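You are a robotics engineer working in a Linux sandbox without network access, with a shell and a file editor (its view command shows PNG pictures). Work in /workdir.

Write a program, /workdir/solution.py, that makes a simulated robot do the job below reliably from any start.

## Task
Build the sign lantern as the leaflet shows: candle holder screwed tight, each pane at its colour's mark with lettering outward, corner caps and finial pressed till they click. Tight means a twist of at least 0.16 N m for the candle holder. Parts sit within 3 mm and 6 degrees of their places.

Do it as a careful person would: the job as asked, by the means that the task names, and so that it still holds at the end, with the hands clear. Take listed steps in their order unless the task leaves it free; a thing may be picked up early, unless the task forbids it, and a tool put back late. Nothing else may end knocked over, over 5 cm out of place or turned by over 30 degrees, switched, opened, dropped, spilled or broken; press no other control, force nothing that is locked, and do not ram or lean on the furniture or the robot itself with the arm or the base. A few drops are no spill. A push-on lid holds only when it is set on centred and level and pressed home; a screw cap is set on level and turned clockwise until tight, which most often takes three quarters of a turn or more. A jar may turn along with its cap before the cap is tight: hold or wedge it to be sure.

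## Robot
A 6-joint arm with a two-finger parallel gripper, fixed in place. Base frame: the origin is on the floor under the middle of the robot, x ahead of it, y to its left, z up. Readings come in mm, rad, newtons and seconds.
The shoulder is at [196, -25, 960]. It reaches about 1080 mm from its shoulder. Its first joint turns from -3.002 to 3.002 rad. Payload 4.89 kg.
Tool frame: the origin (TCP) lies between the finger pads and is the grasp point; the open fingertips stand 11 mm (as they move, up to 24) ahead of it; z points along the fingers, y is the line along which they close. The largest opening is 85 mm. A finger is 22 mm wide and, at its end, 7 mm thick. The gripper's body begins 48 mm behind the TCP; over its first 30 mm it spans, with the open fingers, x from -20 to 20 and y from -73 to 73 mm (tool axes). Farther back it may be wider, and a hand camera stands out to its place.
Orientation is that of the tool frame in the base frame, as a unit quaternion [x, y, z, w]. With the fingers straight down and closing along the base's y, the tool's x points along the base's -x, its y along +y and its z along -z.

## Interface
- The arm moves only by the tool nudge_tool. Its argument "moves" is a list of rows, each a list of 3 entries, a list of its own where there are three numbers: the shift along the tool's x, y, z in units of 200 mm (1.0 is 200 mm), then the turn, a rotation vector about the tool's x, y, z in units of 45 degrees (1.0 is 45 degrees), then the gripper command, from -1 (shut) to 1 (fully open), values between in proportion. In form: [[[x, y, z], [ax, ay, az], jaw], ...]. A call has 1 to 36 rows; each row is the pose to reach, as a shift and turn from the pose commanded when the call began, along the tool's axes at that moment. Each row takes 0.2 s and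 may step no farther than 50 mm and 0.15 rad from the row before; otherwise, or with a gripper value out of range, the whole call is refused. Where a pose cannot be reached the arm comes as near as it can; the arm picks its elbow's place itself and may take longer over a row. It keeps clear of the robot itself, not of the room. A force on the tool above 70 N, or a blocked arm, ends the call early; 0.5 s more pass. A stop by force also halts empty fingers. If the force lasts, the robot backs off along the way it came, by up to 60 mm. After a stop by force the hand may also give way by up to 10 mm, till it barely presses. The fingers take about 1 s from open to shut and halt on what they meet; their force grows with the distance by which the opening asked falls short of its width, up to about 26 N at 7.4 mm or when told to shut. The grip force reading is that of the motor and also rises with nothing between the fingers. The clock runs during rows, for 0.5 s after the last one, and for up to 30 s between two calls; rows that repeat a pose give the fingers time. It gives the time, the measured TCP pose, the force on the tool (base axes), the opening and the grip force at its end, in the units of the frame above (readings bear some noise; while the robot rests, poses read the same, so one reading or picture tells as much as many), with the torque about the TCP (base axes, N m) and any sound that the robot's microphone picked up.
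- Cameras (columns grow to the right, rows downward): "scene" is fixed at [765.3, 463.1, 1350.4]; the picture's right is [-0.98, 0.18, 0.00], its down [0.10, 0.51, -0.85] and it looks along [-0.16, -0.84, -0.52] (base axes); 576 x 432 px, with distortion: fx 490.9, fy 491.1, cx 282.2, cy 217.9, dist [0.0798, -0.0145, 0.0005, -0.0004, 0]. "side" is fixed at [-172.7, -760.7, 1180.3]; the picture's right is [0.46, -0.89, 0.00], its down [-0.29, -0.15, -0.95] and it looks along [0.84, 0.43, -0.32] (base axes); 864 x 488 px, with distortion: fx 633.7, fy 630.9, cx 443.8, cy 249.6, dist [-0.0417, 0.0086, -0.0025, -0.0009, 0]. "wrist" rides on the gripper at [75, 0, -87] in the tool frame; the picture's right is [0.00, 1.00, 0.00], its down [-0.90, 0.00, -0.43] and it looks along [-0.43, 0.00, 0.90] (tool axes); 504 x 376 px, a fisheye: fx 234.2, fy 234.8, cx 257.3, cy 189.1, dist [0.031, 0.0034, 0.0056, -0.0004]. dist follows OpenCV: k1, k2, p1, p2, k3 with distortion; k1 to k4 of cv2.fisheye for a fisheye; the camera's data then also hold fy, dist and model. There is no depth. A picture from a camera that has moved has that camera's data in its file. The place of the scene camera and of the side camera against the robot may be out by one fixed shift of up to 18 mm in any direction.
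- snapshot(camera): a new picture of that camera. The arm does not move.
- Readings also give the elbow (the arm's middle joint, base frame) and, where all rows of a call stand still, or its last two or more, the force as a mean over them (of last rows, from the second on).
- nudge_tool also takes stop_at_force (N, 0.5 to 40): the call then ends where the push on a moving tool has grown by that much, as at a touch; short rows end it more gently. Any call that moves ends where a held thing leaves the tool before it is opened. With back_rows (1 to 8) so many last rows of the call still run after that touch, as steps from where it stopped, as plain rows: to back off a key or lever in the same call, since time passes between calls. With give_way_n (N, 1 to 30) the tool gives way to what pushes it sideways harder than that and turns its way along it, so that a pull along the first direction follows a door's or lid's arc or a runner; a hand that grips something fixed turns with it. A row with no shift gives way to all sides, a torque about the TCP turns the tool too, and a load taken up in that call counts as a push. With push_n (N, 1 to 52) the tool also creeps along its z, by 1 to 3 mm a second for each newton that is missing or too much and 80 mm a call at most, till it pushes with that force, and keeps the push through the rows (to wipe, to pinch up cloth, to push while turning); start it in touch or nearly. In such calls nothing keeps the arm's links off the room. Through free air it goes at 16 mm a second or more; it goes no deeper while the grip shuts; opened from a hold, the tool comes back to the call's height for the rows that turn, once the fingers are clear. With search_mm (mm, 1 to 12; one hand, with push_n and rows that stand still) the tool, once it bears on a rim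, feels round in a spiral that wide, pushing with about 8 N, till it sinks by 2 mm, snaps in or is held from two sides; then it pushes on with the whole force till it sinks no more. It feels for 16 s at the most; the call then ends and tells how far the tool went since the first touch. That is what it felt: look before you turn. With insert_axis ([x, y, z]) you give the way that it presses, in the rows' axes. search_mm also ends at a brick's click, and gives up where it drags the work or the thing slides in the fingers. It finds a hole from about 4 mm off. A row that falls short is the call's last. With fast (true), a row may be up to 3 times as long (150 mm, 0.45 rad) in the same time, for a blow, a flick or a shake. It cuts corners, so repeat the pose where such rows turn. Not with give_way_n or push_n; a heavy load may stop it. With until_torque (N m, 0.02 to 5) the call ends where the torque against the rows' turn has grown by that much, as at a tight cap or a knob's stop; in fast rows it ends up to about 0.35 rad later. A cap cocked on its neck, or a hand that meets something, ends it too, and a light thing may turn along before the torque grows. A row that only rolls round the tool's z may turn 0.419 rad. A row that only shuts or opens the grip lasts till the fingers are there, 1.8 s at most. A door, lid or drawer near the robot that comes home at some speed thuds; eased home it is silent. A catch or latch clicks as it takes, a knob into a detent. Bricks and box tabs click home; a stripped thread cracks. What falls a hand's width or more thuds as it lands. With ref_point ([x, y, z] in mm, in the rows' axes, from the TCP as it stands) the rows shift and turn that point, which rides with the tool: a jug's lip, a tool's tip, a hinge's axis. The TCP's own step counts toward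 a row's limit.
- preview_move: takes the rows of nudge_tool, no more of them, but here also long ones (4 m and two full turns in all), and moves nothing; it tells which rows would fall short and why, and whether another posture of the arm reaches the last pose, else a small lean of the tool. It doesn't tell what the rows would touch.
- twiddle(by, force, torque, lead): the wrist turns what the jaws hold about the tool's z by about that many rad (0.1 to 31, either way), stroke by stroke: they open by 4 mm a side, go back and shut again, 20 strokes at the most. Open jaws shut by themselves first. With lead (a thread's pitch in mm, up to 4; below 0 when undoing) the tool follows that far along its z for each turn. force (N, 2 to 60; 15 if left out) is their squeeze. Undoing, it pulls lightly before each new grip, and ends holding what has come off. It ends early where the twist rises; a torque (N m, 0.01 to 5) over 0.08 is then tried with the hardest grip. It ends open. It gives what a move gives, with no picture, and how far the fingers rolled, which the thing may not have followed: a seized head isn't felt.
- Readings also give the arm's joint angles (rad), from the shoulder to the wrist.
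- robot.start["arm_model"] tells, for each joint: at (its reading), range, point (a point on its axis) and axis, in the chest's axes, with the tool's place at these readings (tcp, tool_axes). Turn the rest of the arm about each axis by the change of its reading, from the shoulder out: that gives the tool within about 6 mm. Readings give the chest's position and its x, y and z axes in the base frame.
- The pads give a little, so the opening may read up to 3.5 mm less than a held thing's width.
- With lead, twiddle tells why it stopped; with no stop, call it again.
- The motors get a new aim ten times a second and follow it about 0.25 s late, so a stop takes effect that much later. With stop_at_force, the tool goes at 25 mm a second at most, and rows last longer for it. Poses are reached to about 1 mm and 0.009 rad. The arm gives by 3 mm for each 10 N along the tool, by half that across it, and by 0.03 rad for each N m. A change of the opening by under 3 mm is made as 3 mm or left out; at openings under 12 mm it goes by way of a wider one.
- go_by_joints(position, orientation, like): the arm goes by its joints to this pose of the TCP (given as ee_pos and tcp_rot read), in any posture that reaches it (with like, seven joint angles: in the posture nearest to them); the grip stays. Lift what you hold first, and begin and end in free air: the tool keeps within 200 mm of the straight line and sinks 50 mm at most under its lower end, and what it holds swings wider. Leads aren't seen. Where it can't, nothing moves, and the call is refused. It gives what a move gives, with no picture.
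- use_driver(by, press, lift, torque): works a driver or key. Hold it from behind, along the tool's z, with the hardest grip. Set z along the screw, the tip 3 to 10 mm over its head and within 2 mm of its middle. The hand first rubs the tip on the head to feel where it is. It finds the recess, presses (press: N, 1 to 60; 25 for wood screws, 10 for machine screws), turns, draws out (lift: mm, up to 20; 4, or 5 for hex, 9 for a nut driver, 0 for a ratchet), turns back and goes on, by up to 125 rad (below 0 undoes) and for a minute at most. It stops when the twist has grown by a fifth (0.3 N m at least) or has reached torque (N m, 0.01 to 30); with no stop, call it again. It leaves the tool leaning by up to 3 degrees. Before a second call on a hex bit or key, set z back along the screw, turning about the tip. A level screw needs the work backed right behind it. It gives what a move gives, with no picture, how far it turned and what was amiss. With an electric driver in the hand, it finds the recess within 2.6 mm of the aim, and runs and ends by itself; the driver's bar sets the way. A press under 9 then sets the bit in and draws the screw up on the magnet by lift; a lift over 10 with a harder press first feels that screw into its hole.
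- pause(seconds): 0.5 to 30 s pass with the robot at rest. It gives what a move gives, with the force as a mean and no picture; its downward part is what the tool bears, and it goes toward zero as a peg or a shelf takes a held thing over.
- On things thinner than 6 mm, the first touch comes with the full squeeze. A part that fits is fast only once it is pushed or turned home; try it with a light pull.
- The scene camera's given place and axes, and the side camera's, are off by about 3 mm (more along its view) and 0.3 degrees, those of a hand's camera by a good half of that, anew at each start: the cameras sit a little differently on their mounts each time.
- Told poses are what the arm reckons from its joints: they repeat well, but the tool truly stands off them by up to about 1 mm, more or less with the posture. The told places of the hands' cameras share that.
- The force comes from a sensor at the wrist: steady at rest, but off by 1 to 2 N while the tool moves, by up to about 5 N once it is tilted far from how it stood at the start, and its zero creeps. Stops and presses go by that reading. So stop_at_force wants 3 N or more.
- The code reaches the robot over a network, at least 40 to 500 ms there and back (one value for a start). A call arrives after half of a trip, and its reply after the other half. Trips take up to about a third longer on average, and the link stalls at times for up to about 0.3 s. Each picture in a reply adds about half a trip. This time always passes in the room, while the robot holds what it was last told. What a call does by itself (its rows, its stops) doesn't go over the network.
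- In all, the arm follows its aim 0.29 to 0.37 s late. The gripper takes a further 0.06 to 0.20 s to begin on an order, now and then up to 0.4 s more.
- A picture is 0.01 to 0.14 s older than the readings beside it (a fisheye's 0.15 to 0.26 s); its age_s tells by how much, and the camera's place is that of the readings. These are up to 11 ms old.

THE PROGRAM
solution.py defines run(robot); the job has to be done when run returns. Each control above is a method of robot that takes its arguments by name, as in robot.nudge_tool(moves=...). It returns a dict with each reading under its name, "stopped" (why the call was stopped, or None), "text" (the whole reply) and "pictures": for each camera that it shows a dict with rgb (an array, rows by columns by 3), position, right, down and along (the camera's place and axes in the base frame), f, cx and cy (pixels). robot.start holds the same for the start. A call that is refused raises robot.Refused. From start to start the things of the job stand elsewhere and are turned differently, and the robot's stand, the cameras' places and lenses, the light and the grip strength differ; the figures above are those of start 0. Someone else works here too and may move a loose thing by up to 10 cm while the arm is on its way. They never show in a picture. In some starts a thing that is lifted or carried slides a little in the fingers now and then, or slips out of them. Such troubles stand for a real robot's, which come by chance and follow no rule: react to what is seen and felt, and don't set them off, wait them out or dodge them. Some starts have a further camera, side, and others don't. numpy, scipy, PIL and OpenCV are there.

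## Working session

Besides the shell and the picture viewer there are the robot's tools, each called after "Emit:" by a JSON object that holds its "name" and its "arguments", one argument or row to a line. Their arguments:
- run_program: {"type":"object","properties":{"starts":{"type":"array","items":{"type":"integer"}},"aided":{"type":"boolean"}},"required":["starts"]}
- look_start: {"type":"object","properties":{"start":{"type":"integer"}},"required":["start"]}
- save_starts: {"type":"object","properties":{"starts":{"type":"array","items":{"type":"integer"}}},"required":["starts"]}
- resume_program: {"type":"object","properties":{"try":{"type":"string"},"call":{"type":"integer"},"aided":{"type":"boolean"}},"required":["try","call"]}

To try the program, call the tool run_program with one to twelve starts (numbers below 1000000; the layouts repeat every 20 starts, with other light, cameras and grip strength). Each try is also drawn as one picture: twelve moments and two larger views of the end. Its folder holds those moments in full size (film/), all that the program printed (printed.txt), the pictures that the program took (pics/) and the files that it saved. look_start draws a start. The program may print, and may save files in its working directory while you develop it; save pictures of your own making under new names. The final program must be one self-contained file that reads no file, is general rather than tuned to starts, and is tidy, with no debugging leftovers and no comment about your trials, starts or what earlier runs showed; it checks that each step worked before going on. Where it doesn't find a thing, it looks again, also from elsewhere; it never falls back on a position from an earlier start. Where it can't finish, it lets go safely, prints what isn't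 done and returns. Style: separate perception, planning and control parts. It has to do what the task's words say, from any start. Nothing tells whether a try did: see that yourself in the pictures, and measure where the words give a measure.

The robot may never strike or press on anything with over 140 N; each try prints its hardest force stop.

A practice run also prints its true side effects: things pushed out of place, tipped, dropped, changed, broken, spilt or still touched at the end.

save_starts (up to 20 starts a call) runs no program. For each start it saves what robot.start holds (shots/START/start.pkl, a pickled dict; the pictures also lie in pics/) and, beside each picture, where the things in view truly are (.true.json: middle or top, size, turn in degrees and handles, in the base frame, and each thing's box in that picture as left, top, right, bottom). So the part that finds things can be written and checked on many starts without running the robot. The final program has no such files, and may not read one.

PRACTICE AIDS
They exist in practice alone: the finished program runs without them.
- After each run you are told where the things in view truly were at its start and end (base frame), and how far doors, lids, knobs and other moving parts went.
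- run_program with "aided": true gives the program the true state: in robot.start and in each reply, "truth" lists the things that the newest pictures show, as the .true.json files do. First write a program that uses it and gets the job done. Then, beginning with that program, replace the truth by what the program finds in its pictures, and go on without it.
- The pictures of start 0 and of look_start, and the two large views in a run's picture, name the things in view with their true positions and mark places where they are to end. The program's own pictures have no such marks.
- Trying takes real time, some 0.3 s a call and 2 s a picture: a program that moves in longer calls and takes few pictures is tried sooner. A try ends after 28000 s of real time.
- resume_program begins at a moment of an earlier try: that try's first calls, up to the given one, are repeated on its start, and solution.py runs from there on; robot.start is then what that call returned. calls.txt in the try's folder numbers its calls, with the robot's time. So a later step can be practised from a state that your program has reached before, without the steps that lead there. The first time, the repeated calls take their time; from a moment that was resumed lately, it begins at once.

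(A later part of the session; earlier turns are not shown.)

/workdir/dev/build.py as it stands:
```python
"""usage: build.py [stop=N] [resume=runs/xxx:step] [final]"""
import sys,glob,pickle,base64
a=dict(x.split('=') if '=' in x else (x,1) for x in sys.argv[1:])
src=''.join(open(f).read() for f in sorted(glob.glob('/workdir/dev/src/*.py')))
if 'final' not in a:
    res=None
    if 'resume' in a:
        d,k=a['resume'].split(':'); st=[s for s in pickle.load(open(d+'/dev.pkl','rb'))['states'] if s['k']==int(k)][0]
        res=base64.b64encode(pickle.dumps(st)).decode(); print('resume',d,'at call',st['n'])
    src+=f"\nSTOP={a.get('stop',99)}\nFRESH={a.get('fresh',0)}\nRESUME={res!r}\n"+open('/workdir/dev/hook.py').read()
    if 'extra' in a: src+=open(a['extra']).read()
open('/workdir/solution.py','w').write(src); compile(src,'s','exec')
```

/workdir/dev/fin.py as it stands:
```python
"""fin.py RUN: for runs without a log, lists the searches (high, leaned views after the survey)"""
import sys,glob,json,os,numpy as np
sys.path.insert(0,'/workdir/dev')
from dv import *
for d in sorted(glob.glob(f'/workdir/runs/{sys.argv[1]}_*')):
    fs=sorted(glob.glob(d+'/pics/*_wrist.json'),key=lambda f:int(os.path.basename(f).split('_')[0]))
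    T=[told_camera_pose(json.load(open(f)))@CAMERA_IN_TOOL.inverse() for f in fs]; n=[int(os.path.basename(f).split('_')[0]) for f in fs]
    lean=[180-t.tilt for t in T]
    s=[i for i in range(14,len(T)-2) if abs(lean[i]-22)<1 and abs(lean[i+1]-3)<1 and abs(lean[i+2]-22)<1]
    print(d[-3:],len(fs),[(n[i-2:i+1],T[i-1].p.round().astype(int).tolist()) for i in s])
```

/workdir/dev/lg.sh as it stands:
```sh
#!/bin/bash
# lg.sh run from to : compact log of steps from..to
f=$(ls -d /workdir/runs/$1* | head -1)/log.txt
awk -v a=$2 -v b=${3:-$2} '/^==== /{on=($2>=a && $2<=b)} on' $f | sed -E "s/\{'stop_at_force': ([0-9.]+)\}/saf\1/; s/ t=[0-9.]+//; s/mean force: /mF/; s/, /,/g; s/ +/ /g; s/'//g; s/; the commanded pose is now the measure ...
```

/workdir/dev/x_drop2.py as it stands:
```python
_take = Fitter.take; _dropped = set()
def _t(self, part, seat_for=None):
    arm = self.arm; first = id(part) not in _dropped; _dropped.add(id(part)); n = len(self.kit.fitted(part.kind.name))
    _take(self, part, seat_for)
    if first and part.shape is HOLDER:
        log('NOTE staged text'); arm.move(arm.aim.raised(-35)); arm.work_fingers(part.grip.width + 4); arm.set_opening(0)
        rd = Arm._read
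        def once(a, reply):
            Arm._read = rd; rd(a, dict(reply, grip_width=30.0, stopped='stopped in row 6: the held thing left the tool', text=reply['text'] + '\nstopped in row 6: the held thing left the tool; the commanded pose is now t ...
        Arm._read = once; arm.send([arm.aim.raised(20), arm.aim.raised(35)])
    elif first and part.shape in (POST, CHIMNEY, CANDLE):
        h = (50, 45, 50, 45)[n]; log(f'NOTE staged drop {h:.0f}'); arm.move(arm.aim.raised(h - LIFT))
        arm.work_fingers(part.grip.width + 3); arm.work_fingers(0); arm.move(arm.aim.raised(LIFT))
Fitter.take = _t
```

```bash
cd /workdir; grep -h "NOTE" runs/027_start40[45]/log.txt | cut -c1-70 | tr '\n' ';'; echo; for s in 405 404; do W=150 dev/lg.sh 027_start$s 5 | sed -E 's/ r=[^ ]+//; s/T=\[[^]]*\]//' | sed -n '/staged drop/,$p' | head -22; echo; done
```

```text
NOTE staged text;NOTE found candle holder [ 348.9 -520.2  733.4] yaw 0.0 tilt 0.0;NOTE staged drop 50;NOTE found candle [ 298.7 -475.6  733.4] yaw 0.0 tilt 0.0;NOTE staged drop 50;NOTE found chimney [ 407.5 -574.6  733.4] yaw 0.0 tilt 0.0;NOTE staged drop 50;NOTE found post [ 773.3 -203.8  749.4] yaw -136.9 tilt 0.0;NOTE staged drop 45;NOTE found post [ 477.7 -495.5  749.4] yaw -136.9 tilt 0.0;NOTE found post [ 346.5 -669.7  749.4] yaw 133.1 tilt 0.0;NOTE found post [919.1 107.5 749.4] yaw 43.1 tilt 0.0;NOTE found post [ 471.3 -257.1  749.4] yaw -136.9 tilt 0.0;NOTE found post [ 478.2 -495.6  749.4] yaw 133.1 tilt 0.0;NOTE found post [ 348.2 -659.5  749.4] yaw 133.1 tilt 0.0;NOTE found post [ 469.1 -259.4  749.4] yaw 43.1 tilt 0.0;NOTE staged text;NOTE found candle holder [ 456.4 -406.4  733.2] yaw 0.0 tilt 0.0;NOTE staged drop 50;NOTE found candle [ 409.  -358.3  733.2] yaw 0.0 tilt 0.0;NOTE staged drop 50;NOTE found chimney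 [ 511.8 -463.4  733.2] yaw 0.0 tilt 0.0;NOTE staged drop 50;NOTE found post [887.  -88.3 749.2] yaw -131.1 tilt 0.0;NOTE staged drop 45;NOTE attempt 1;NOTE attempt 2;NOTE found post [ 455.7 -521.9  749.2] yaw -131.1 tilt 0.0;NOTE found post [ 622.6 -453.   749.2] yaw 48.9 tilt 0.0;NOTE found post [ 452.8 -541.2  749.2] yaw 138.9 tilt 0.0;NOTE found post [ 541.9 -361.2  749.2] yaw 48.9 tilt 0.0;NOTE found post [ 447.7 -534.6  749.2] yaw 138.9 tilt 0.0;NOTE found post [ 669.8 -252.5  749.2] yaw 138.9 tilt 0.0;NOTE found post [966.9 153.  749.2] yaw -131.1 tilt 0.0;
NOTE staged drop 45
#246 _t.move n=5 p=[765.8,-228.8,882.2] F=[-0.3,0.0,0.0]  w=18.1/36.8 
#247 _t.work_fingers n=3 p=[765.8,-228.8,882.3] F=[-0.1,-0.2,0.2]  w=21.3/0.0 mF[-0.08,-0.27,-0.06]
#248 _t.work_fingers n=3 p=[765.8,-228.8,882.3] F=[-0.3,-0.2,0.1]  w=18.1/36.8 mF[-0.09,-0.2,0.2]
#249 _t.move n=6 p=[765.6,-228.8,932.1] F=[0.1,0.1,-0.6]  w=18.1/37.1 
#250 travel.move n=27 p=[548.7,-354.0,905.2] F=[-0.1,0.4,7.3]  w=18.1/36.8 
#251 LOOK 64 put_on.insert.line_up [ 548.6 -354. 905.1]
 held POST gain 1.27 foot [ -0. -0. -24.2] swing 0.0,0.0,-0.0 views 1 sw (0,0,0)
 fit BASE [ 568.7 -271.5 757.2] yaw -41.6 tilt 0.0 sup 0.91/249 d=[0.0,0.15,0.0] 0. 0. -0.]
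#252 line_up.move n=5 p=[573.1,-348.0,924.7] F=[0.3,-0.3,-0.2]  w=18.1/36.8 
#253 line_up.feel n=9 saf4.0 p=[573.3,-348.2,905.2] F=[0.3,-0.7,1.0]  w=18.1/36.7 stopped in row 8: force
#254 line_up.move n=5 p=[573.0,-347.9,913.5] F=[0.0,-0.5,-0.2]  w=18.1/37.2 
#255 LOOK 65 put_on.insert.line_up [ 573.1 -347.9 913.5]
 held POST gain 1.49 foot [ 8.1 0. -24.5] swing 0.0,-4.3,0.0 views 2 sw (0,4,0)
 held POST gain 1.23 foot [ 9.3 0. -21.5] swing 0.0,-4.5,0.0 views 1 sw (0,4,0)
 fit BASE [ 568.6 -271.3 757.2] yaw -41.5 tilt 0.0 sup 0.93/232 d=[-0.02,0.28,0.0] 0. 0.]
#256 line_up.move n=5 p=[573.0,-347.9,913.4] F=[-0.1,-0.4,-0.6]  w=18.1/36.9 mF[0.07,-0.35,-0.27]
#257 settle.move n=5 p=[572.6,-348.8,913.1] F=[0.7,-0.2,-0.1]  w=18.1/36.4 
#258 lower.feel n=36 saf4.0 p=[572.9,-349.1,905.2] F=[0.6,-0.3,0.9]  w=18.1/36.7 stopped in row 10: force
#259 lower.press n=4 {push_n: 10,insert_axis: [0.07,-0.0,1.0]} p=[573.2,-349.5,905.0] F=[0.1,0.5,10.3]  w=18.1/36.
#260 lower.press n=2 p=[572.4,-349.1,905.1] F=[0.8,-0.6,0.8]  w=18.1/37.1 
#261 lower.press n=4 {push_n: 12,insert_axis: [0.07,-0.0,1.0],search_mm: 3} p=[571.2,-347.3,904.7] F=[-0.5,-0.8,7.3] T=[-0.09,0.13,-0

NOTE staged drop 45
#265 _t.move n=5 p=[639.2,-331.0,882.6] F=[-0.5,0.1,-0.6]  w=18.0/22.7 
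#266 _t.work_fingers n=3 p=[639.2,-331.0,882.6] F=[-0.2,0.0,-0.2]  w=21.3/0.1 mF[-0.16,-0.13,-0.17]
#267 _t.work_fingers n=3 p=[639.2,-331.0,882.7] F=[-0.1,0.1,0.1]  w=17.7/22.9 mF[-0.14,-0.11,0.0]
#268 _t.move n=6 p=[638.8,-330.6,932.0] F=[-0.4,0.2,-1.1]  w=17.7/23.0 
#269 travel.move n=30 p=[419.0,-441.6,905.4] F=[-0.8,0.3,8.7]  w=17.7/22.7 
#270 LOOK 64 put_on.insert.line_up [ 419.1 -441.8 905.3]
 held POST gain 0.10 foot [ 0. -0. -28.7] swing -0.0,-0.0,0.0 views 1 sw (0,0,0)
 fit BASE [ 459.6 -369.3 757.4] yaw -145.9 tilt 0.0 sup 0.92/248 d=[0.36,-0.69,0.0] 0. 0.]
#271 line_up.move n=5 p=[443.9,-445.5,905.5] F=[-0.8,-0.5,17.4]  w=14.7/22.4 
#272 line_up.feel n=9 saf4.0 p=[444.7,-445.4,905.5] F=[-0.8,-0.9,1.8]  w=14.7/22.8 stopped in row 2: force
#273 line_up.move n=5 p=[444.3,-444.0,913.2] F=[-0.2,0.0,-0.8]  w=8.1/22.8 
#274 do.work_fingers n=3 p=[444.3,-444.0,913.1] F=[-0.3,-0.1,-0.2]  w=35.7/0.0 mF[-0.12,-0.06,-0.48]
#275 do.move n=6 p=[444.1,-444.1,963.1] F=[0.4,0.1,-0.6]  w=35.7/0.2 
#276 travel.move n=18 p=[455.4,-397.1,955.9] F=[-1.0,0.3,1.3]  w=35.7/0.1 
#277 LOOK 65 scan.look_around.look_at [ 455.6 -396.8 956.1]
#278 travel.move n=19 p=[458.2,-459.7,960.5] F=[0.0,0.4,-0.1]  w=35.7/0.1 
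#279 LOOK 66 scan.look_around.look_at [ 458.2 -460. 960.6]
#280 travel.move n=20 p=[396.8,-450.0,956.5] F=[0.3,0.1,-0.1]  w=35.7/0.0 
#281 LOOK 67 scan.look_around.look_at [ 396.7 -450.2 956.1]
#282 travel.move n=29 p=[314.0,-504.8,975.4] F=[-0.6,0.2,0.8]  w=35.7/0.1 
#283 LOOK 68 scan.look_around.look_at [ 314.4 -504.6 975.2]
```

```bash
cd /workdir; python dev/build.py final; awk 'length>120{print FILENAME": "FNR": "length}' solution.py; diff tmp/final_a.py solution.py; md5sum solution.py; cp solution.py tmp/final_b.py
```

```text
1077c1077
<         self.least_opening = -1.0       # fingers that close farther than this have lost what they held
---
>         self.least_opening = None       # while a part is held: fingers that close farther than this have lost it
1107,1108c1107,1108
<         if self.opening < self.least_opening:
<             self.least_opening = -1.0
---
>         if self.least_opening and (self.opening < self.least_opening or "left the tool" in self.text):
>             self.least_opening = None
1398c1398
<                     self.first_hold, arm.least_opening = kit.hold, 0.4 * part.grip.width
---
>                     self.first_hold, arm.least_opening = kit.hold, 0.5 * part.grip.width
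1491c1491
<         arm.least_opening = -1.0
---
>         arm.least_opening = None
1565a1566
>                 arm.work_fingers(part.grip.opening)     # they may have caught it again by its very top
3d220641265e6c41be04e5d990c8c7a3  solution.py
```

Emit:
{"name": "run_program", "arguments": {
  "starts": [500,501,502,503,504,505,506,507,508,509,510,511]
}}

```text
start 500: the program ran to its end; ended at 1301 s after 519 calls; force stops 0; side effects: none; picture: runs/028_start500/film.png
truly, at the start (base frame, mm): sign lantern base middle [658.0, -365.0, 751.0], turned -130.0 degrees; sign candle middle [522.0, -458.0, 759.0], turned -135.0 degrees; glass chimney middle [626.0, -562.0, 770.0], turned -135.0 degrees; lantern post middle [991.0, -216.0, 807.0], turned -138.0 degrees; lantern post middle [944.0, -258.0, 807.0], turned -138.0 degrees; lantern post middle [898.0, -299.0, 807.0], turned -138.0 degrees; lantern post middle [851.0, -340.0, 807.0], turned -138.0 degrees; green lantern pane middle [477.0, -615.0, 788.0], turned -135.0 degrees; orange lantern pane middle [537.0, -676.0, 788.0], turned -135.0 degrees; blue lantern pane middle [446.0, -584.0, 788.0], turned -135.0 degrees; yellow lantern pane middle [507.0, -645.0, 788.0], turned -135.0 degrees; lantern top frame middle [847.0, -127.0, 747.0], turned -138.0 degrees; lantern roof middle [424.0, -514.0, 765.0], turned -125.0 degrees; candle holder middle [569.0, -505.0, 747.0], turned -135.0 degrees; corner cap middle [712.0, -170.0, 743.0], turned -138.0 degrees; corner cap middle [747.0, -209.0, 743.0], turned -138.0 degrees
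truly, at the end (base frame, mm): sign lantern base middle [658.0, -365.0, 751.0], turned -130.0 degrees; sign candle middle [658.0, -366.0, 800.0], turned -115.0 degrees; glass chimney middle [657.0, -365.0, 811.0], turned -115.0 degrees; lantern post middle [735.0, -359.0, 816.0], turned -130.0 degrees; lantern post middle [580.0, -371.0, 816.0], turned -131.0 degrees; lantern post middle [651.0, -287.0, 816.0], turned 140.0 degrees; lantern post middle [664.0, -442.0, 816.0], turned 139.0 degrees; green lantern pane middle [616.0, -329.0, 812.0], turned -130.0 degrees; orange lantern pane middle [622.0, -407.0, 812.0], turned -41.0 degrees; blue lantern pane middle [699.0, -400.0, 812.0], turned 50.0 degrees; yellow lantern pane middle [693.0, -323.0, 812.0], turned 140.0 degrees; lantern top frame middle [658.0, -365.0, 873.0], turned 140.0 degrees; lantern roof middle [657.0, -365.0, 902.0], turned -130.0 degrees; candle holder middle [658.0, -365.0, 774.0], turned 56.0 degrees; corner cap middle [664.0, -442.0, 888.0], turned -148.0 degrees; corner cap middle [580.0, -371.0, 888.0], turned -163.0 degrees
The lantern is built.

start 501: the program ran to its end; ended at 616 s after 282 calls; force stops 0; side effects: none; picture: runs/028_start501/film.png
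truly, at the start (base frame, mm): sign lantern base middle [542.0, -452.0, 751.0], turned -138.0 degrees; sign candle middle [383.0, -544.0, 759.0], turned -134.0 degrees; glass chimney middle [490.0, -646.0, 770.0], turned -134.0 degrees; lantern post middle [850.0, -269.0, 807.0], turned -137.0 degrees; lantern post middle [805.0, -311.0, 807.0], turned -137.0 degrees; lantern post middle [759.0, -353.0, 807.0], turned -137.0 degrees; lantern post middle [714.0, -395.0, 807.0], turned -137.0 degrees; green lantern pane middle [341.0, -702.0, 788.0], turned -134.0 degrees; orange lantern pane middle [403.0, -761.0, 788.0], turned -134.0 degrees; blue lantern pane middle [310.0, -672.0, 788.0], turned -134.0 degrees; yellow lantern pane middle [372.0, -732.0, 788.0], turned -134.0 degrees; lantern top frame middle [705.0, -183.0, 747.0], turned -137.0 degrees; lantern roof middle [251.0, -616.0, 765.0], turned -134.0 degrees; candle holder middle [432.0, -590.0, 747.0], turned -134.0 degrees; corner cap middle [571.0, -229.0, 743.0], turned -137.0 degrees; corner cap middle [606.0, -267.0, 743.0], turned -137.0 degrees
truly, at the end (base frame, mm): sign lantern base middle [542.0, -452.0, 751.0], turned -138.0 degrees; sign candle middle [542.0, -452.0, 800.0], turned -124.0 degrees; glass chimney middle [542.0, -453.0, 811.0], turned -123.0 degrees; lantern post middle [620.0, -457.0, 816.0], turned 131.0 degrees; lantern post middle [537.0, -529.0, 816.0], turned 131.0 degrees; lantern post middle [547.0, -374.0, 816.0], turned 131.0 degrees; lantern post middle [464.0, -447.0, 816.0], turned -139.0 degrees; green lantern pane middle [340.0, -701.0, 788.0], turned -134.0 degrees; orange lantern pane middle [403.0, -761.0, 788.0], turned -134.0 degrees; blue lantern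 pane middle [310.0, -672.0, 788.0], turned -134.0 degrees; yellow lantern pane middle [462.0, -581.0, 740.0], turned 62.0 degrees; lantern top frame middle [705.0, -183.0, 747.0], turned -137.0 degrees; lantern roof middle [251.0, -616.0, 765.0], turned -134.0 degrees; candle holder middle [542.0, -452.0, 774.0], turned 94.0 degrees; corner cap middle [571.0, -229.0, 743.0], turned -137.0 degrees; corner cap middle [606.0, -267.0, 743.0], turned -137.0 degrees
Stopped at yellow pane: the yellow pane is out of reach. Not done: yellow pane, blue pane, orange pane, green pane, top frame, corner cap 1, corner cap 2, corner cap 3, corner cap 4, roof, finial.

start 502: the program ran to its end; ended at 1006 s after 466 calls; force stops 0; side effects: none; picture: runs/028_start502/film.png
truly, at the start (base frame, mm): sign lantern base middle [666.0, -292.0, 751.0], turned -49.0 degrees; sign candle middle [477.0, -352.0, 759.0], turned -133.0 degrees; glass chimney middle [585.0, -451.0, 770.0], turned -133.0 degrees; lantern post middle [956.0, -106.0, 807.0], turned -141.0 degrees; lantern post middle [908.0, -145.0, 807.0], turned -141.0 degrees; lantern post middle [860.0, -185.0, 807.0], turned -141.0 degrees; lantern post middle [812.0, -224.0, 807.0], turned -141.0 degrees; green lantern pane middle [438.0, -511.0, 788.0], turned -133.0 degrees; orange lantern pane middle [502.0, -569.0, 788.0], turned -133.0 degrees; blue lantern pane middle [407.0, -482.0, 788.0], turned -133.0 degrees; yellow lantern pane middle [470.0, -540.0, 788.0], turned -133.0 degrees; lantern top frame middle [816.0, -11.0, 747.0], turned -141.0 degrees; lantern roof middle [367.0, -401.0, 765.0], turned -168.0 degrees; candle holder middle [527.0, -397.0, 747.0], turned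 -133.0 degrees; corner cap middle [679.0, -50.0, 743.0], turned -141.0 degrees; corner cap middle [712.0, -90.0, 743.0], turned -141.0 degrees
truly, at the end (base frame, mm): sign lantern base middle [666.0, -292.0, 751.0], turned -49.0 degrees; sign candle middle [666.0, -292.0, 800.0], turned -106.0 degrees; glass chimney middle [666.0, -292.0, 811.0], turned -106.0 degrees; lantern post middle [671.0, -215.0, 816.0], turned 130.0 degrees; lantern post middle [588.0, -287.0, 816.0], turned -139.0 degrees; lantern post middle [661.0, -370.0, 816.0], turned 130.0 degrees; lantern post middle [744.0, -298.0, 816.0], turned 133.0 degrees; green lantern pane middle [625.0, -329.0, 812.0], turned -49.0 degrees; orange lantern pane middle [703.0, -334.0, 812.0], turned 41.0 degrees; blue lantern pane middle [707.0, -257.0, 812.0], turned 131.0 degrees; yellow lantern pane middle [629.0, -251.0, 812.0], turned -139.0 degrees; lantern top frame middle [666.0, -292.0, 873.0], turned 131.0 degrees; lantern roof middle [665.0, -292.0, 902.0], turned -139.0 degrees; candle holder middle [666.0, -292.0, 774.0], turned -22.0 degrees; corner cap middle [744.0, -298.0, 888.0], turned -115.0 degrees; corner cap middle [588.0, -287.0, 888.0], turned -160.0 degrees
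The lantern is built.

start 503: the program ran to its end; ended at 983 s after 491 calls; force stops 0; side effects: none; picture: runs/028_start503/film.png
truly, at the start (base frame, mm): sign lantern base middle [607.0, -313.0, 751.0], turned -132.0 degrees; sign candle middle [451.0, -387.0, 759.0], turned -135.0 degrees; glass chimney middle [555.0, -491.0, 770.0], turned -135.0 degrees; lantern post middle [919.0, -130.0, 807.0], turned -135.0 degrees; lantern post middle [875.0, -174.0, 807.0], turned -135.0 degrees; lantern post middle [832.0, -217.0, 807.0], turned -135.0 degrees; lantern post middle [788.0, -261.0, 807.0], turned -135.0 degrees; green lantern pane middle [406.0, -544.0, 788.0], turned -135.0 degrees; orange lantern pane middle [467.0, -605.0, 788.0], turned -135.0 degrees; blue lantern pane middle [375.0, -514.0, 788.0], turned -135.0 degrees; yellow lantern pane middle [436.0, -574.0, 788.0], turned -135.0 degrees; lantern top frame middle [771.0, -49.0, 747.0], turned -135.0 degrees; lantern roof middle [311.0, -484.0, 765.0], turned -151.0 degrees; candle holder middle [499.0, -435.0, 747.0], turned -135.0 degrees; corner cap middle [639.0, -101.0, 743.0], turned -135.0 degrees; corner cap middle [675.0, -138.0, 743.0], turned -135.0 degrees
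truly, at the end (base frame, mm): sign lantern base middle [607.0, -313.0, 751.0], turned -132.0 degrees; sign candle middle [608.0, -313.0, 800.0], turned -116.0 degrees; glass chimney middle [607.0, -313.0, 811.0], turned -117.0 degrees; lantern post middle [685.0, -308.0, 816.0], turned 138.0 degrees; lantern post middle [602.0, -235.0, 816.0], turned -131.0 degrees; lantern post middle [612.0, -390.0, 816.0], turned 139.0 degrees; lantern post middle [529.0, -317.0, 816.0], turned -131.0 degrees; green lantern pane middle [566.0, -277.0, 812.0], turned -132.0 degrees; orange lantern pane middle [570.0, -354.0, 812.0], turned -42.0 degrees; blue lantern pane middle [648.0, -350.0, 812.0], turned 48.0 degrees; yellow lantern pane middle [644.0, -272.0, 812.0], turned 139.0 degrees; lantern top frame middle [607.0, -312.0, 873.0], turned 138.0 degrees; lantern roof middle [606.0, -312.0, 902.0], turned -132.0 degrees; candle holder middle [607.0, -313.0, 774.0], turned 55.0 degrees; corner cap middle [685.0, -308.0, 888.0], turned -132.0 degrees; corner cap middle [602.0, -235.0, 888.0], turned -146.0 degrees
The lantern is built.

start 504: the program ran to its end; ended at 949 s after 473 calls; force stops 0; side effects: none; picture: runs/028_start504/film.png
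truly, at the start (base frame, mm): sign lantern base middle [459.0, -368.0, 751.0], turned 125.0 degrees; sign candle middle [300.0, -474.0, 759.0], turned -133.0 degrees; glass chimney middle [408.0, -574.0, 770.0], turned -133.0 degrees; lantern post middle [774.0, -203.0, 807.0], turned -136.0 degrees; lantern post middle [729.0, -246.0, 807.0], turned -136.0 degrees; lantern post middle [684.0, -289.0, 807.0], turned -136.0 degrees; lantern post middle [639.0, -331.0, 807.0], turned -136.0 degrees; green lantern pane middle [261.0, -633.0, 788.0], turned -133.0 degrees; orange lantern pane middle [324.0, -691.0, 788.0], turned -133.0 degrees; blue lantern pane middle [229.0, -603.0, 788.0], turned -133.0 degrees; yellow lantern pane middle [292.0, -662.0, 788.0], turned -133.0 degrees; lantern top frame middle [627.0, -119.0, 747.0], turned -136.0 degrees; lantern roof middle [204.0, -510.0, 765.0], turned 38.0 degrees; candle holder middle [349.0, -519.0, 747.0], turned -133.0 degrees; corner cap middle [493.0, -168.0, 743.0], turned -136.0 degrees; corner cap middle [529.0, -205.0, 743.0], turned -136.0 degrees
truly, at the end (base frame, mm): sign lantern base middle [459.0, -368.0, 751.0], turned 125.0 degrees; sign candle middle [458.0, -368.0, 800.0], turned -113.0 degrees; glass chimney middle [460.0, -368.0, 811.0], turned -113.0 degrees; lantern post middle [535.0, -382.0, 816.0], turned 125.0 degrees; lantern post middle [444.0, -444.0, 816.0], turned 125.0 degrees; lantern post middle [382.0, -354.0, 816.0], turned -145.0 degrees; lantern post middle [473.0, -291.0, 816.0], turned 125.0 degrees; green lantern pane middle [504.0, -337.0, 812.0], turned 124.0 degrees; orange lantern pane middle [428.0, -323.0, 812.0], turned -146.0 degrees; blue lantern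 pane middle [413.0, -400.0, 812.0], turned -55.0 degrees; yellow lantern pane middle [490.0, -413.0, 812.0], turned 34.0 degrees; lantern top frame middle [459.0, -368.0, 873.0], turned 124.0 degrees; lantern roof middle [458.0, -367.0, 902.0], turned 34.0 degrees; candle holder middle [459.0, -368.0, 774.0], turned 50.0 degrees; corner cap middle [535.0, -382.0, 888.0], turned -148.0 degrees; corner cap middle [382.0, -354.0, 888.0], turned -147.0 degrees
The lantern is built.

start 505: the program ran to its end; ended at 1198 s after 486 calls; force stops 0; side effects: none; picture: runs/028_start505/film.png
truly, at the start (base frame, mm): sign lantern base middle [569.0, -272.0, 751.0], turned -132.0 degrees; sign candle middle [409.0, -358.0, 759.0], turned -135.0 degrees; glass chimney middle [512.0, -463.0, 770.0], turned -135.0 degrees; lantern post middle [887.0, -88.0, 807.0], turned -131.0 degrees; lantern post middle [847.0, -135.0, 807.0], turned -131.0 degrees; lantern post middle [806.0, -182.0, 807.0], turned -131.0 degrees; lantern post middle [766.0, -229.0, 807.0], turned -131.0 degrees; green lantern pane middle [362.0, -515.0, 788.0], turned -135.0 degrees; orange lantern pane middle [423.0, -576.0, 788.0], turned -135.0 degrees; blue lantern pane middle [332.0, -484.0, 788.0], turned -135.0 degrees; yellow lantern pane middle [393.0, -545.0, 788.0], turned -135.0 degrees; lantern top frame middle [734.0, -18.0, 747.0], turned -131.0 degrees; lantern roof middle [275.0, -426.0, 765.0], turned -135.0 degrees; candle holder middle [456.0, -406.0, 747.0], turned -135.0 degrees; corner cap middle [605.0, -79.0, 743.0], turned -131.0 degrees; corner cap middle [645.0, -113.0, 743.0], turned -131.0 degrees
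truly, at the end (base frame, mm): sign lantern base middle [569.0, -271.0, 751.0], turned -132.0 degrees; sign candle middle [569.0, -271.0, 800.0], turned -116.0 degrees; glass chimney middle [569.0, -271.0, 811.0], turned -117.0 degrees; lantern post middle [646.0, -266.0, 816.0], turned 138.0 degrees; lantern post middle [564.0, -193.0, 816.0], turned -131.0 degrees; lantern post middle [574.0, -348.0, 816.0], turned 138.0 degrees; lantern post middle [491.0, -276.0, 816.0], turned -131.0 degrees; green lantern pane middle [527.0, -235.0, 812.0], turned -131.0 degrees; orange lantern pane middle [533.0, -312.0, 812.0], turned -41.0 degrees; blue lantern pane middle [610.0, -307.0, 812.0], turned 49.0 degrees; yellow lantern pane middle [605.0, -229.0, 812.0], turned 139.0 degrees; lantern top frame middle [569.0, -271.0, 873.0], turned 138.0 degrees; lantern roof middle [570.0, -271.0, 902.0], turned -131.0 degrees; candle holder middle [569.0, -271.0, 774.0], turned 62.0 degrees; corner cap middle [646.0, -266.0, 888.0], turned -130.0 degrees; corner cap middle [574.0, -348.0, 888.0], turned -152.0 degrees
The lantern is built.

start 506: the program ran to its end; ended at 1064 s after 477 calls; force stops 0; side effects: none; picture: runs/028_start506/film.png
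truly, at the start (base frame, mm): sign lantern base middle [591.0, -232.0, 751.0], turned -135.0 degrees; sign candle middle [433.0, -324.0, 759.0], turned -131.0 degrees; glass chimney middle [544.0, -420.0, 770.0], turned -131.0 degrees; lantern post middle [914.0, -82.0, 807.0], turned -142.0 degrees; lantern post middle [865.0, -119.0, 807.0], turned -142.0 degrees; lantern post middle [816.0, -157.0, 807.0], turned -142.0 degrees; lantern post middle [767.0, -195.0, 807.0], turned -142.0 degrees; green lantern pane middle [400.0, -484.0, 788.0], turned -131.0 degrees; orange lantern pane middle [465.0, -540.0, 788.0], turned -131.0 degrees; blue lantern pane middle [367.0, -456.0, 788.0], turned -131.0 degrees; yellow lantern pane middle [432.0, -512.0, 788.0], turned -131.0 degrees; lantern top frame middle [777.0, 18.0, 747.0], turned -142.0 degrees; lantern roof middle [325.0, -385.0, 765.0], turned -106.0 degrees; candle holder middle [484.0, -368.0, 747.0], turned -131.0 degrees; corner cap middle [639.0, -16.0, 743.0], turned -142.0 degrees; corner cap middle [671.0, -58.0, 743.0], turned -142.0 degrees
truly, at the end (base frame, mm): sign lantern base middle [591.0, -232.0, 751.0], turned -135.0 degrees; sign candle middle [592.0, -232.0, 800.0], turned -115.0 degrees; glass chimney middle [592.0, -232.0, 811.0], turned -116.0 degrees; lantern post middle [669.0, -232.0, 816.0], turned 135.0 degrees; lantern post middle [514.0, -231.0, 816.0], turned -136.0 degrees; lantern post middle [591.0, -154.0, 816.0], turned 138.0 degrees; lantern post middle [592.0, -309.0, 816.0], turned 134.0 degrees; green lantern pane middle [553.0, -193.0, 812.0], turned -135.0 degrees; orange lantern pane middle [553.0, -270.0, 812.0], turned -45.0 degrees; blue lantern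 pane middle [631.0, -271.0, 812.0], turned 45.0 degrees; yellow lantern pane middle [631.0, -193.0, 812.0], turned 135.0 degrees; lantern top frame middle [591.0, -231.0, 873.0], turned 135.0 degrees; lantern roof middle [590.0, -231.0, 902.0], turned -135.0 degrees; candle holder middle [591.0, -232.0, 774.0], turned -22.0 degrees; corner cap middle [669.0, -232.0, 888.0], turned -113.0 degrees; corner cap middle [514.0, -231.0, 888.0], turned -172.0 degrees
The lantern is built.

start 507: the program ran to its end; ended at 1056 s after 518 calls; force stops 0; side effects: none; picture: runs/028_start507/film.png
truly, at the start (base frame, mm): sign lantern base middle [513.0, -357.0, 751.0], turned -144.0 degrees; sign candle middle [383.0, -460.0, 759.0], turned -136.0 degrees; glass chimney middle [486.0, -565.0, 770.0], turned -136.0 degrees; lantern post middle [847.0, -206.0, 807.0], turned -135.0 degrees; lantern post middle [803.0, -250.0, 807.0], turned -135.0 degrees; lantern post middle [759.0, -293.0, 807.0], turned -135.0 degrees; lantern post middle [714.0, -337.0, 807.0], turned -135.0 degrees; green lantern pane middle [335.0, -616.0, 788.0], turned -136.0 degrees; orange lantern pane middle [395.0, -677.0, 788.0], turned -136.0 degrees; blue lantern pane middle [305.0, -585.0, 788.0], turned -136.0 degrees; yellow lantern pane middle [365.0, -646.0, 788.0], turned -136.0 degrees; lantern top frame middle [699.0, -125.0, 747.0], turned -135.0 degrees; lantern roof middle [248.0, -526.0, 765.0], turned -136.0 degrees; candle holder middle [430.0, -508.0, 747.0], turned -136.0 degrees; corner cap middle [566.0, -175.0, 743.0], turned -135.0 degrees; corner cap middle [603.0, -212.0, 743.0], turned -135.0 degrees
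truly, at the end (base frame, mm): sign lantern base middle [513.0, -357.0, 751.0], turned -144.0 degrees; sign candle middle [512.0, -356.0, 800.0], turned -115.0 degrees; glass chimney middle [512.0, -357.0, 811.0], turned -115.0 degrees; lantern post middle [436.0, -344.0, 816.0], turned -144.0 degrees; lantern post middle [501.0, -433.0, 816.0], turned 125.0 degrees; lantern post middle [525.0, -280.0, 816.0], turned -145.0 degrees; lantern post middle [589.0, -369.0, 816.0], turned 125.0 degrees; green lantern pane middle [481.0, -311.0, 812.0], turned -144.0 degrees; orange lantern pane middle [468.0, -388.0, 812.0], turned -54.0 degrees; blue lantern pane middle [546.0, -401.0, 812.0], turned 36.0 degrees; yellow lantern pane middle [557.0, -325.0, 812.0], turned 126.0 degrees; lantern top frame middle [513.0, -356.0, 873.0], turned 126.0 degrees; lantern roof middle [513.0, -357.0, 902.0], turned -144.0 degrees; candle holder middle [513.0, -357.0, 774.0], turned 45.0 degrees; corner cap middle [501.0, -433.0, 888.0], turned -146.0 degrees; corner cap middle [436.0, -344.0, 888.0], turned -156.0 degrees
The lantern is built.

start 508: the program ran to its end; ended at 964 s after 481 calls; force stops 0; side effects: none; picture: runs/028_start508/film.png
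truly, at the start (base frame, mm): sign lantern base middle [600.0, -427.0, 751.0], turned -142.0 degrees; sign candle middle [416.0, -494.0, 759.0], turned -135.0 degrees; glass chimney middle [520.0, -598.0, 770.0], turned -135.0 degrees; lantern post middle [884.0, -236.0, 807.0], turned -135.0 degrees; lantern post middle [840.0, -280.0, 807.0], turned -135.0 degrees; lantern post middle [796.0, -324.0, 807.0], turned -135.0 degrees; lantern post middle [752.0, -368.0, 807.0], turned -135.0 degrees; green lantern pane middle [370.0, -650.0, 788.0], turned -135.0 degrees; orange lantern pane middle [431.0, -711.0, 788.0], turned -135.0 degrees; blue lantern pane middle [340.0, -620.0, 788.0], turned -135.0 degrees; yellow lantern pane middle [401.0, -681.0, 788.0], turned -135.0 degrees; lantern top frame middle [735.0, -156.0, 747.0], turned -135.0 degrees; lantern roof middle [282.0, -562.0, 765.0], turned -135.0 degrees; candle holder middle [463.0, -541.0, 747.0], turned -135.0 degrees; corner cap middle [603.0, -207.0, 743.0], turned -135.0 degrees; corner cap middle [640.0, -244.0, 743.0], turned -135.0 degrees
truly, at the end (base frame, mm): sign lantern base middle [600.0, -427.0, 751.0], turned -142.0 degrees; sign candle middle [601.0, -428.0, 800.0], turned -112.0 degrees; glass chimney middle [600.0, -427.0, 811.0], turned -127.0 degrees; lantern post middle [591.0, -504.0, 816.0], turned 127.0 degrees; lantern post middle [609.0, -350.0, 816.0], turned -142.0 degrees; lantern post middle [678.0, -436.0, 816.0], turned 128.0 degrees; lantern post middle [523.0, -418.0, 816.0], turned -144.0 degrees; green lantern pane middle [566.0, -384.0, 812.0], turned -141.0 degrees; orange lantern pane middle [557.0, -461.0, 812.0], turned -52.0 degrees; blue lantern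 pane middle [635.0, -470.0, 812.0], turned 39.0 degrees; yellow lantern pane middle [644.0, -393.0, 812.0], turned 128.0 degrees; lantern top frame middle [601.0, -427.0, 873.0], turned 129.0 degrees; lantern roof middle [601.0, -427.0, 902.0], turned -141.0 degrees; candle holder middle [600.0, -427.0, 774.0], turned 9.0 degrees; corner cap middle [678.0, -436.0, 888.0], turned -142.0 degrees; corner cap middle [523.0, -418.0, 888.0], turned -141.0 degrees
The lantern is built.

start 509: the program ran to its end; ended at 978 s after 479 calls; force stops 0; side effects: none; picture: runs/028_start509/film.png
truly, at the start (base frame, mm): sign lantern base middle [648.0, -273.0, 751.0], turned -149.0 degrees; sign candle middle [510.0, -396.0, 759.0], turned -130.0 degrees; glass chimney middle [622.0, -491.0, 770.0], turned -130.0 degrees; lantern post middle [998.0, -133.0, 807.0], turned -136.0 degrees; lantern post middle [953.0, -176.0, 807.0], turned -136.0 degrees; lantern post middle [909.0, -220.0, 807.0], turned -136.0 degrees; lantern post middle [865.0, -263.0, 807.0], turned -136.0 degrees; green lantern pane middle [478.0, -556.0, 788.0], turned -130.0 degrees; orange lantern pane middle [543.0, -612.0, 788.0], turned -130.0 degrees; blue lantern pane middle [445.0, -529.0, 788.0], turned -130.0 degrees; yellow lantern pane middle [510.0, -584.0, 788.0], turned -130.0 degrees; lantern top frame middle [850.0, -51.0, 747.0], turned -136.0 degrees; lantern roof middle [402.0, -452.0, 765.0], turned -22.0 degrees; candle holder middle [561.0, -439.0, 747.0], turned -130.0 degrees; corner cap middle [717.0, -101.0, 743.0], turned -136.0 degrees; corner cap middle [754.0, -138.0, 743.0], turned -136.0 degrees
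truly, at the end (base frame, mm): sign lantern base middle [648.0, -273.0, 751.0], turned -149.0 degrees; sign candle middle [648.0, -273.0, 800.0], turned -114.0 degrees; glass chimney middle [647.0, -272.0, 811.0], turned -114.0 degrees; lantern post middle [724.0, -292.0, 816.0], turned -148.0 degrees; lantern post middle [667.0, -197.0, 816.0], turned 122.0 degrees; lantern post middle [572.0, -254.0, 816.0], turned -149.0 degrees; lantern post middle [630.0, -349.0, 816.0], turned 121.0 degrees; green lantern pane middle [619.0, -226.0, 812.0], turned -149.0 degrees; orange lantern pane middle [601.0, -301.0, 812.0], turned -59.0 degrees; blue lantern pane middle [677.0, -321.0, 812.0], turned 31.0 degrees; yellow lantern pane middle [695.0, -244.0, 812.0], turned 121.0 degrees; lantern top frame middle [648.0, -273.0, 873.0], turned 121.0 degrees; lantern roof middle [648.0, -273.0, 902.0], turned -59.0 degrees; candle holder middle [648.0, -273.0, 774.0], turned -25.0 degrees; corner cap middle [630.0, -349.0, 888.0], turned -135.0 degrees; corner cap middle [572.0, -254.0, 888.0], turned -140.0 degrees
The lantern is built.

start 510: the program ran to its end; ended at 1235 s after 511 calls; force stops 0; side effects: none; picture: runs/028_start510/film.png
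truly, at the start (base frame, mm): sign lantern base middle [720.0, -346.0, 751.0], turned -57.0 degrees; sign candle middle [557.0, -423.0, 759.0], turned -135.0 degrees; glass chimney middle [661.0, -527.0, 770.0], turned -135.0 degrees; lantern post middle [1033.0, -165.0, 807.0], turned -136.0 degrees; lantern post middle [988.0, -208.0, 807.0], turned -136.0 degrees; lantern post middle [943.0, -250.0, 807.0], turned -136.0 degrees; lantern post middle [899.0, -293.0, 807.0], turned -136.0 degrees; green lantern pane middle [512.0, -579.0, 788.0], turned -135.0 degrees; orange lantern pane middle [573.0, -640.0, 788.0], turned -135.0 degrees; blue lantern pane middle [482.0, -549.0, 788.0], turned -135.0 degrees; yellow lantern pane middle [542.0, -610.0, 788.0], turned -135.0 degrees; lantern top frame middle [887.0, -81.0, 747.0], turned -136.0 degrees; lantern roof middle [424.0, -491.0, 765.0], turned -135.0 degrees; candle holder middle [605.0, -470.0, 747.0], turned -135.0 degrees; corner cap middle [753.0, -129.0, 743.0], turned -136.0 degrees; corner cap middle [789.0, -167.0, 743.0], turned -136.0 degrees
truly, at the end (base frame, mm): sign lantern base middle [720.0, -346.0, 751.0], turned -57.0 degrees; sign candle middle [719.0, -347.0, 800.0], turned -118.0 degrees; glass chimney middle [720.0, -347.0, 811.0], turned -117.0 degrees; lantern post middle [796.0, -363.0, 816.0], turned -146.0 degrees; lantern post middle [644.0, -330.0, 816.0], turned -148.0 degrees; lantern post middle [736.0, -271.0, 816.0], turned -145.0 degrees; lantern post middle [703.0, -422.0, 816.0], turned 123.0 degrees; green lantern pane middle [673.0, -376.0, 812.0], turned -58.0 degrees; orange lantern pane middle [749.0, -393.0, 812.0], turned 32.0 degrees; blue lantern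 pane middle [766.0, -317.0, 812.0], turned 122.0 degrees; yellow lantern pane middle [690.0, -301.0, 812.0], turned -147.0 degrees; lantern top frame middle [719.0, -347.0, 873.0], turned 123.0 degrees; lantern roof middle [719.0, -347.0, 902.0], turned -147.0 degrees; candle holder middle [720.0, -346.0, 774.0], turned 12.0 degrees; corner cap middle [796.0, -363.0, 888.0], turned -134.0 degrees; corner cap middle [644.0, -330.0, 888.0], turned -147.0 degrees
The lantern is built.

start 511: the program ran to its end; ended at 1034 s after 485 calls; force stops 0; side effects: none; picture: runs/028_start511/film.png
truly, at the start (base frame, mm): sign lantern base middle [556.0, -326.0, 751.0], turned 57.0 degrees; sign candle middle [400.0, -432.0, 759.0], turned -132.0 degrees; glass chimney middle [509.0, -530.0, 770.0], turned -132.0 degrees; lantern post middle [883.0, -169.0, 807.0], turned -136.0 degrees; lantern post middle [838.0, -212.0, 807.0], turned -136.0 degrees; lantern post middle [794.0, -255.0, 807.0], turned -136.0 degrees; lantern post middle [749.0, -298.0, 807.0], turned -136.0 degrees; green lantern pane middle [362.0, -591.0, 788.0], turned -132.0 degrees; orange lantern pane middle [426.0, -648.0, 788.0], turned -132.0 degrees; blue lantern pane middle [330.0, -562.0, 788.0], turned -132.0 degrees; yellow lantern pane middle [394.0, -619.0, 788.0], turned -132.0 degrees; lantern top frame middle [736.0, -86.0, 747.0], turned -136.0 degrees; lantern roof middle [270.0, -507.0, 765.0], turned -132.0 degrees; candle holder middle [449.0, -476.0, 747.0], turned -132.0 degrees; corner cap middle [603.0, -135.0, 743.0], turned -136.0 degrees; corner cap middle [639.0, -172.0, 743.0], turned -136.0 degrees
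truly, at the end (base frame, mm): sign lantern base middle [556.0, -326.0, 751.0], turned 57.0 degrees; sign candle middle [556.0, -327.0, 800.0], turned -120.0 degrees; glass chimney middle [556.0, -326.0, 811.0], turned -120.0 degrees; lantern post middle [540.0, -250.0, 816.0], turned -122.0 degrees; lantern post middle [632.0, -310.0, 816.0], turned 148.0 degrees; lantern post middle [480.0, -342.0, 816.0], turned -125.0 degrees; lantern post middle [572.0, -403.0, 816.0], turned 147.0 degrees; green lantern pane middle [602.0, -357.0, 812.0], turned 57.0 degrees; orange lantern pane middle [586.0, -280.0, 812.0], turned 147.0 degrees; blue lantern pane middle [510.0, -296.0, 812.0], turned -123.0 degrees; yellow lantern pane middle [527.0, -373.0, 812.0], turned -33.0 degrees; lantern top frame middle [556.0, -326.0, 873.0], turned 147.0 degrees; lantern roof middle [556.0, -325.0, 902.0], turned -123.0 degrees; candle holder middle [556.0, -326.0, 774.0], turned 55.0 degrees; corner cap middle [572.0, -402.0, 888.0], turned -139.0 degrees; corner cap middle [540.0, -250.0, 888.0], turned -154.0 degrees
The lantern is built.
```

```bash
cd /workdir && md5sum solution.py tmp/final_b.py && python dev/fin.py 028; ls runs/028_start501; cat runs/028_start501/printed.txt; ls runs/028_start501/pics | tail -30
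```

```text
3d220641265e6c41be04e5d990c8c7a3  solution.py
3d220641265e6c41be04e5d990c8c7a3  tmp/final_b.py
500 126 []
501 84 [([38, 42, 46], [430, -592, 760]), ([274, 278, 284], [372, -733, 829]), ([286, 289, 291], [390, -613, 941]), ([293, 295, 297], [290, -617, 976]), ([304, 306, 308], [889, -365, 909]), ([314, 316, 319], [957, -351, 901])]
502 126 []
503 126 []
504 126 []
505 126 []
506 126 []
507 131 [([467, 470, 473], [641, -249, 760])]
508 126 []
509 126 []
510 126 []
511 128 []
calls.txt
film
film.png
pics
printed.txt
solution.py
Stopped at yellow pane: the yellow pane is out of reach. Not done: yellow pane, blue pane, orange pane, green pane, top frame, corner cap 1, corner cap 2, corner cap 3, corner cap 4, roof, finial.
293_wrist.json
293_wrist.png
295_wrist.json
295_wrist.png
297_wrist.json
297_wrist.png
299_wrist.json
299_wrist.png
302_wrist.json
302_wrist.png
304_wrist.json
304_wrist.png
306_wrist.json
306_wrist.png
308_wrist.json
308_wrist.png
310_wrist.json
310_wrist.png
312_wrist.json
312_wrist.png
314_wrist.json
314_wrist.png
316_wrist.json
316_wrist.png
319_wrist.json
319_wrist.png
321_wrist.json
321_wrist.png
323_wrist.json
323_wrist.png
```

View /workdir/runs/028_start501/film.png

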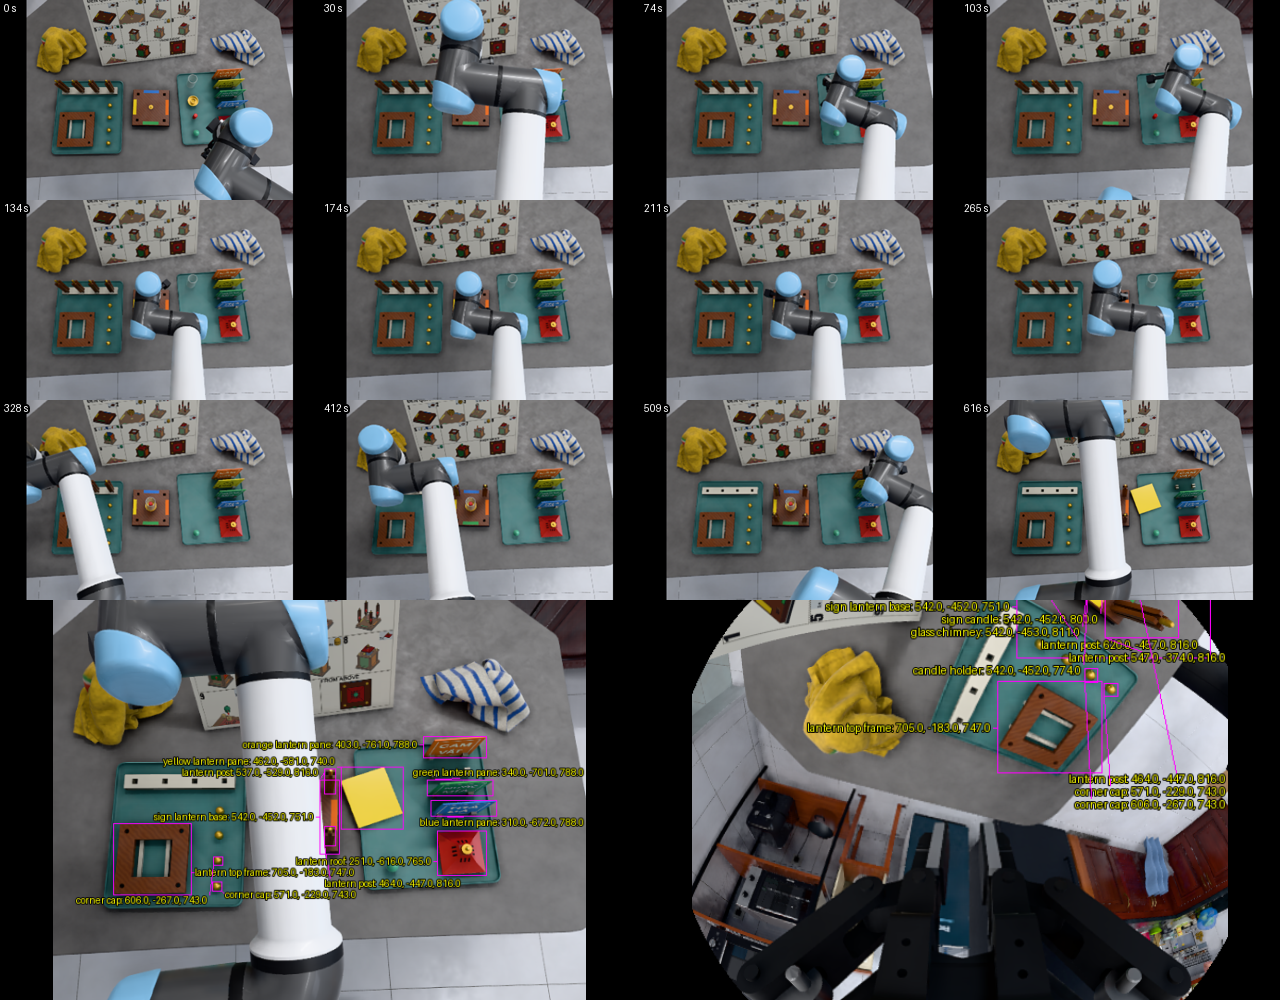

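```bash
cd /workdir && grep -n "" runs/028_start501/calls.txt | sed -n 255,300p | cut -c1-220; ls runs/028_start501/pics | grep png | tail -28 | tr '\n' ' '
```

```text
255:255 556.3 s snapshot
256:256 561.2 s nudge_tool
257:257 561.3 s snapshot
258:258 565.9 s nudge_tool
259:259 566.0 s snapshot
260:260 570.7 s nudge_tool
261:261 570.7 s snapshot
262:262 575.7 s nudge_tool
263:263 575.8 s snapshot
264:264 578.0 s nudge_tool
265:265 578.1 s snapshot
266:266 583.2 s nudge_tool
267:267 583.3 s snapshot
268:268 587.8 s nudge_tool
269:269 587.9 s snapshot
270:270 592.5 s nudge_tool
271:271 592.6 s snapshot
272:272 596.9 s nudge_tool
273:273 597.0 s snapshot
274:274 599.4 s nudge_tool
275:275 599.5 s snapshot
276:276 603.4 s nudge_tool
277:277 603.5 s snapshot
278:278 608.0 s nudge_tool
279:279 608.0 s snapshot
280:280 612.7 s nudge_tool
281:281 612.8 s snapshot
282:282 615.5 s nudge_tool
246_wrist.png 251_wrist.png 254_wrist.png 257_wrist.png 264_wrist.png 266_wrist.png 268_wrist.png 274_wrist.png 278_wrist.png 284_wrist.png 286_wrist.png 289_wrist.png 291_wrist.png 293_wrist.png 295_wrist.png 297_wrist.png 299_wrist.png 302_wrist.png 304_wrist.png 306_wrist.png 308_wrist.png 310_wrist.png 312_wrist.png 314_wrist.png 316_wrist.png 319_wrist.png 321_wrist.png 323_wrist.png 
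```

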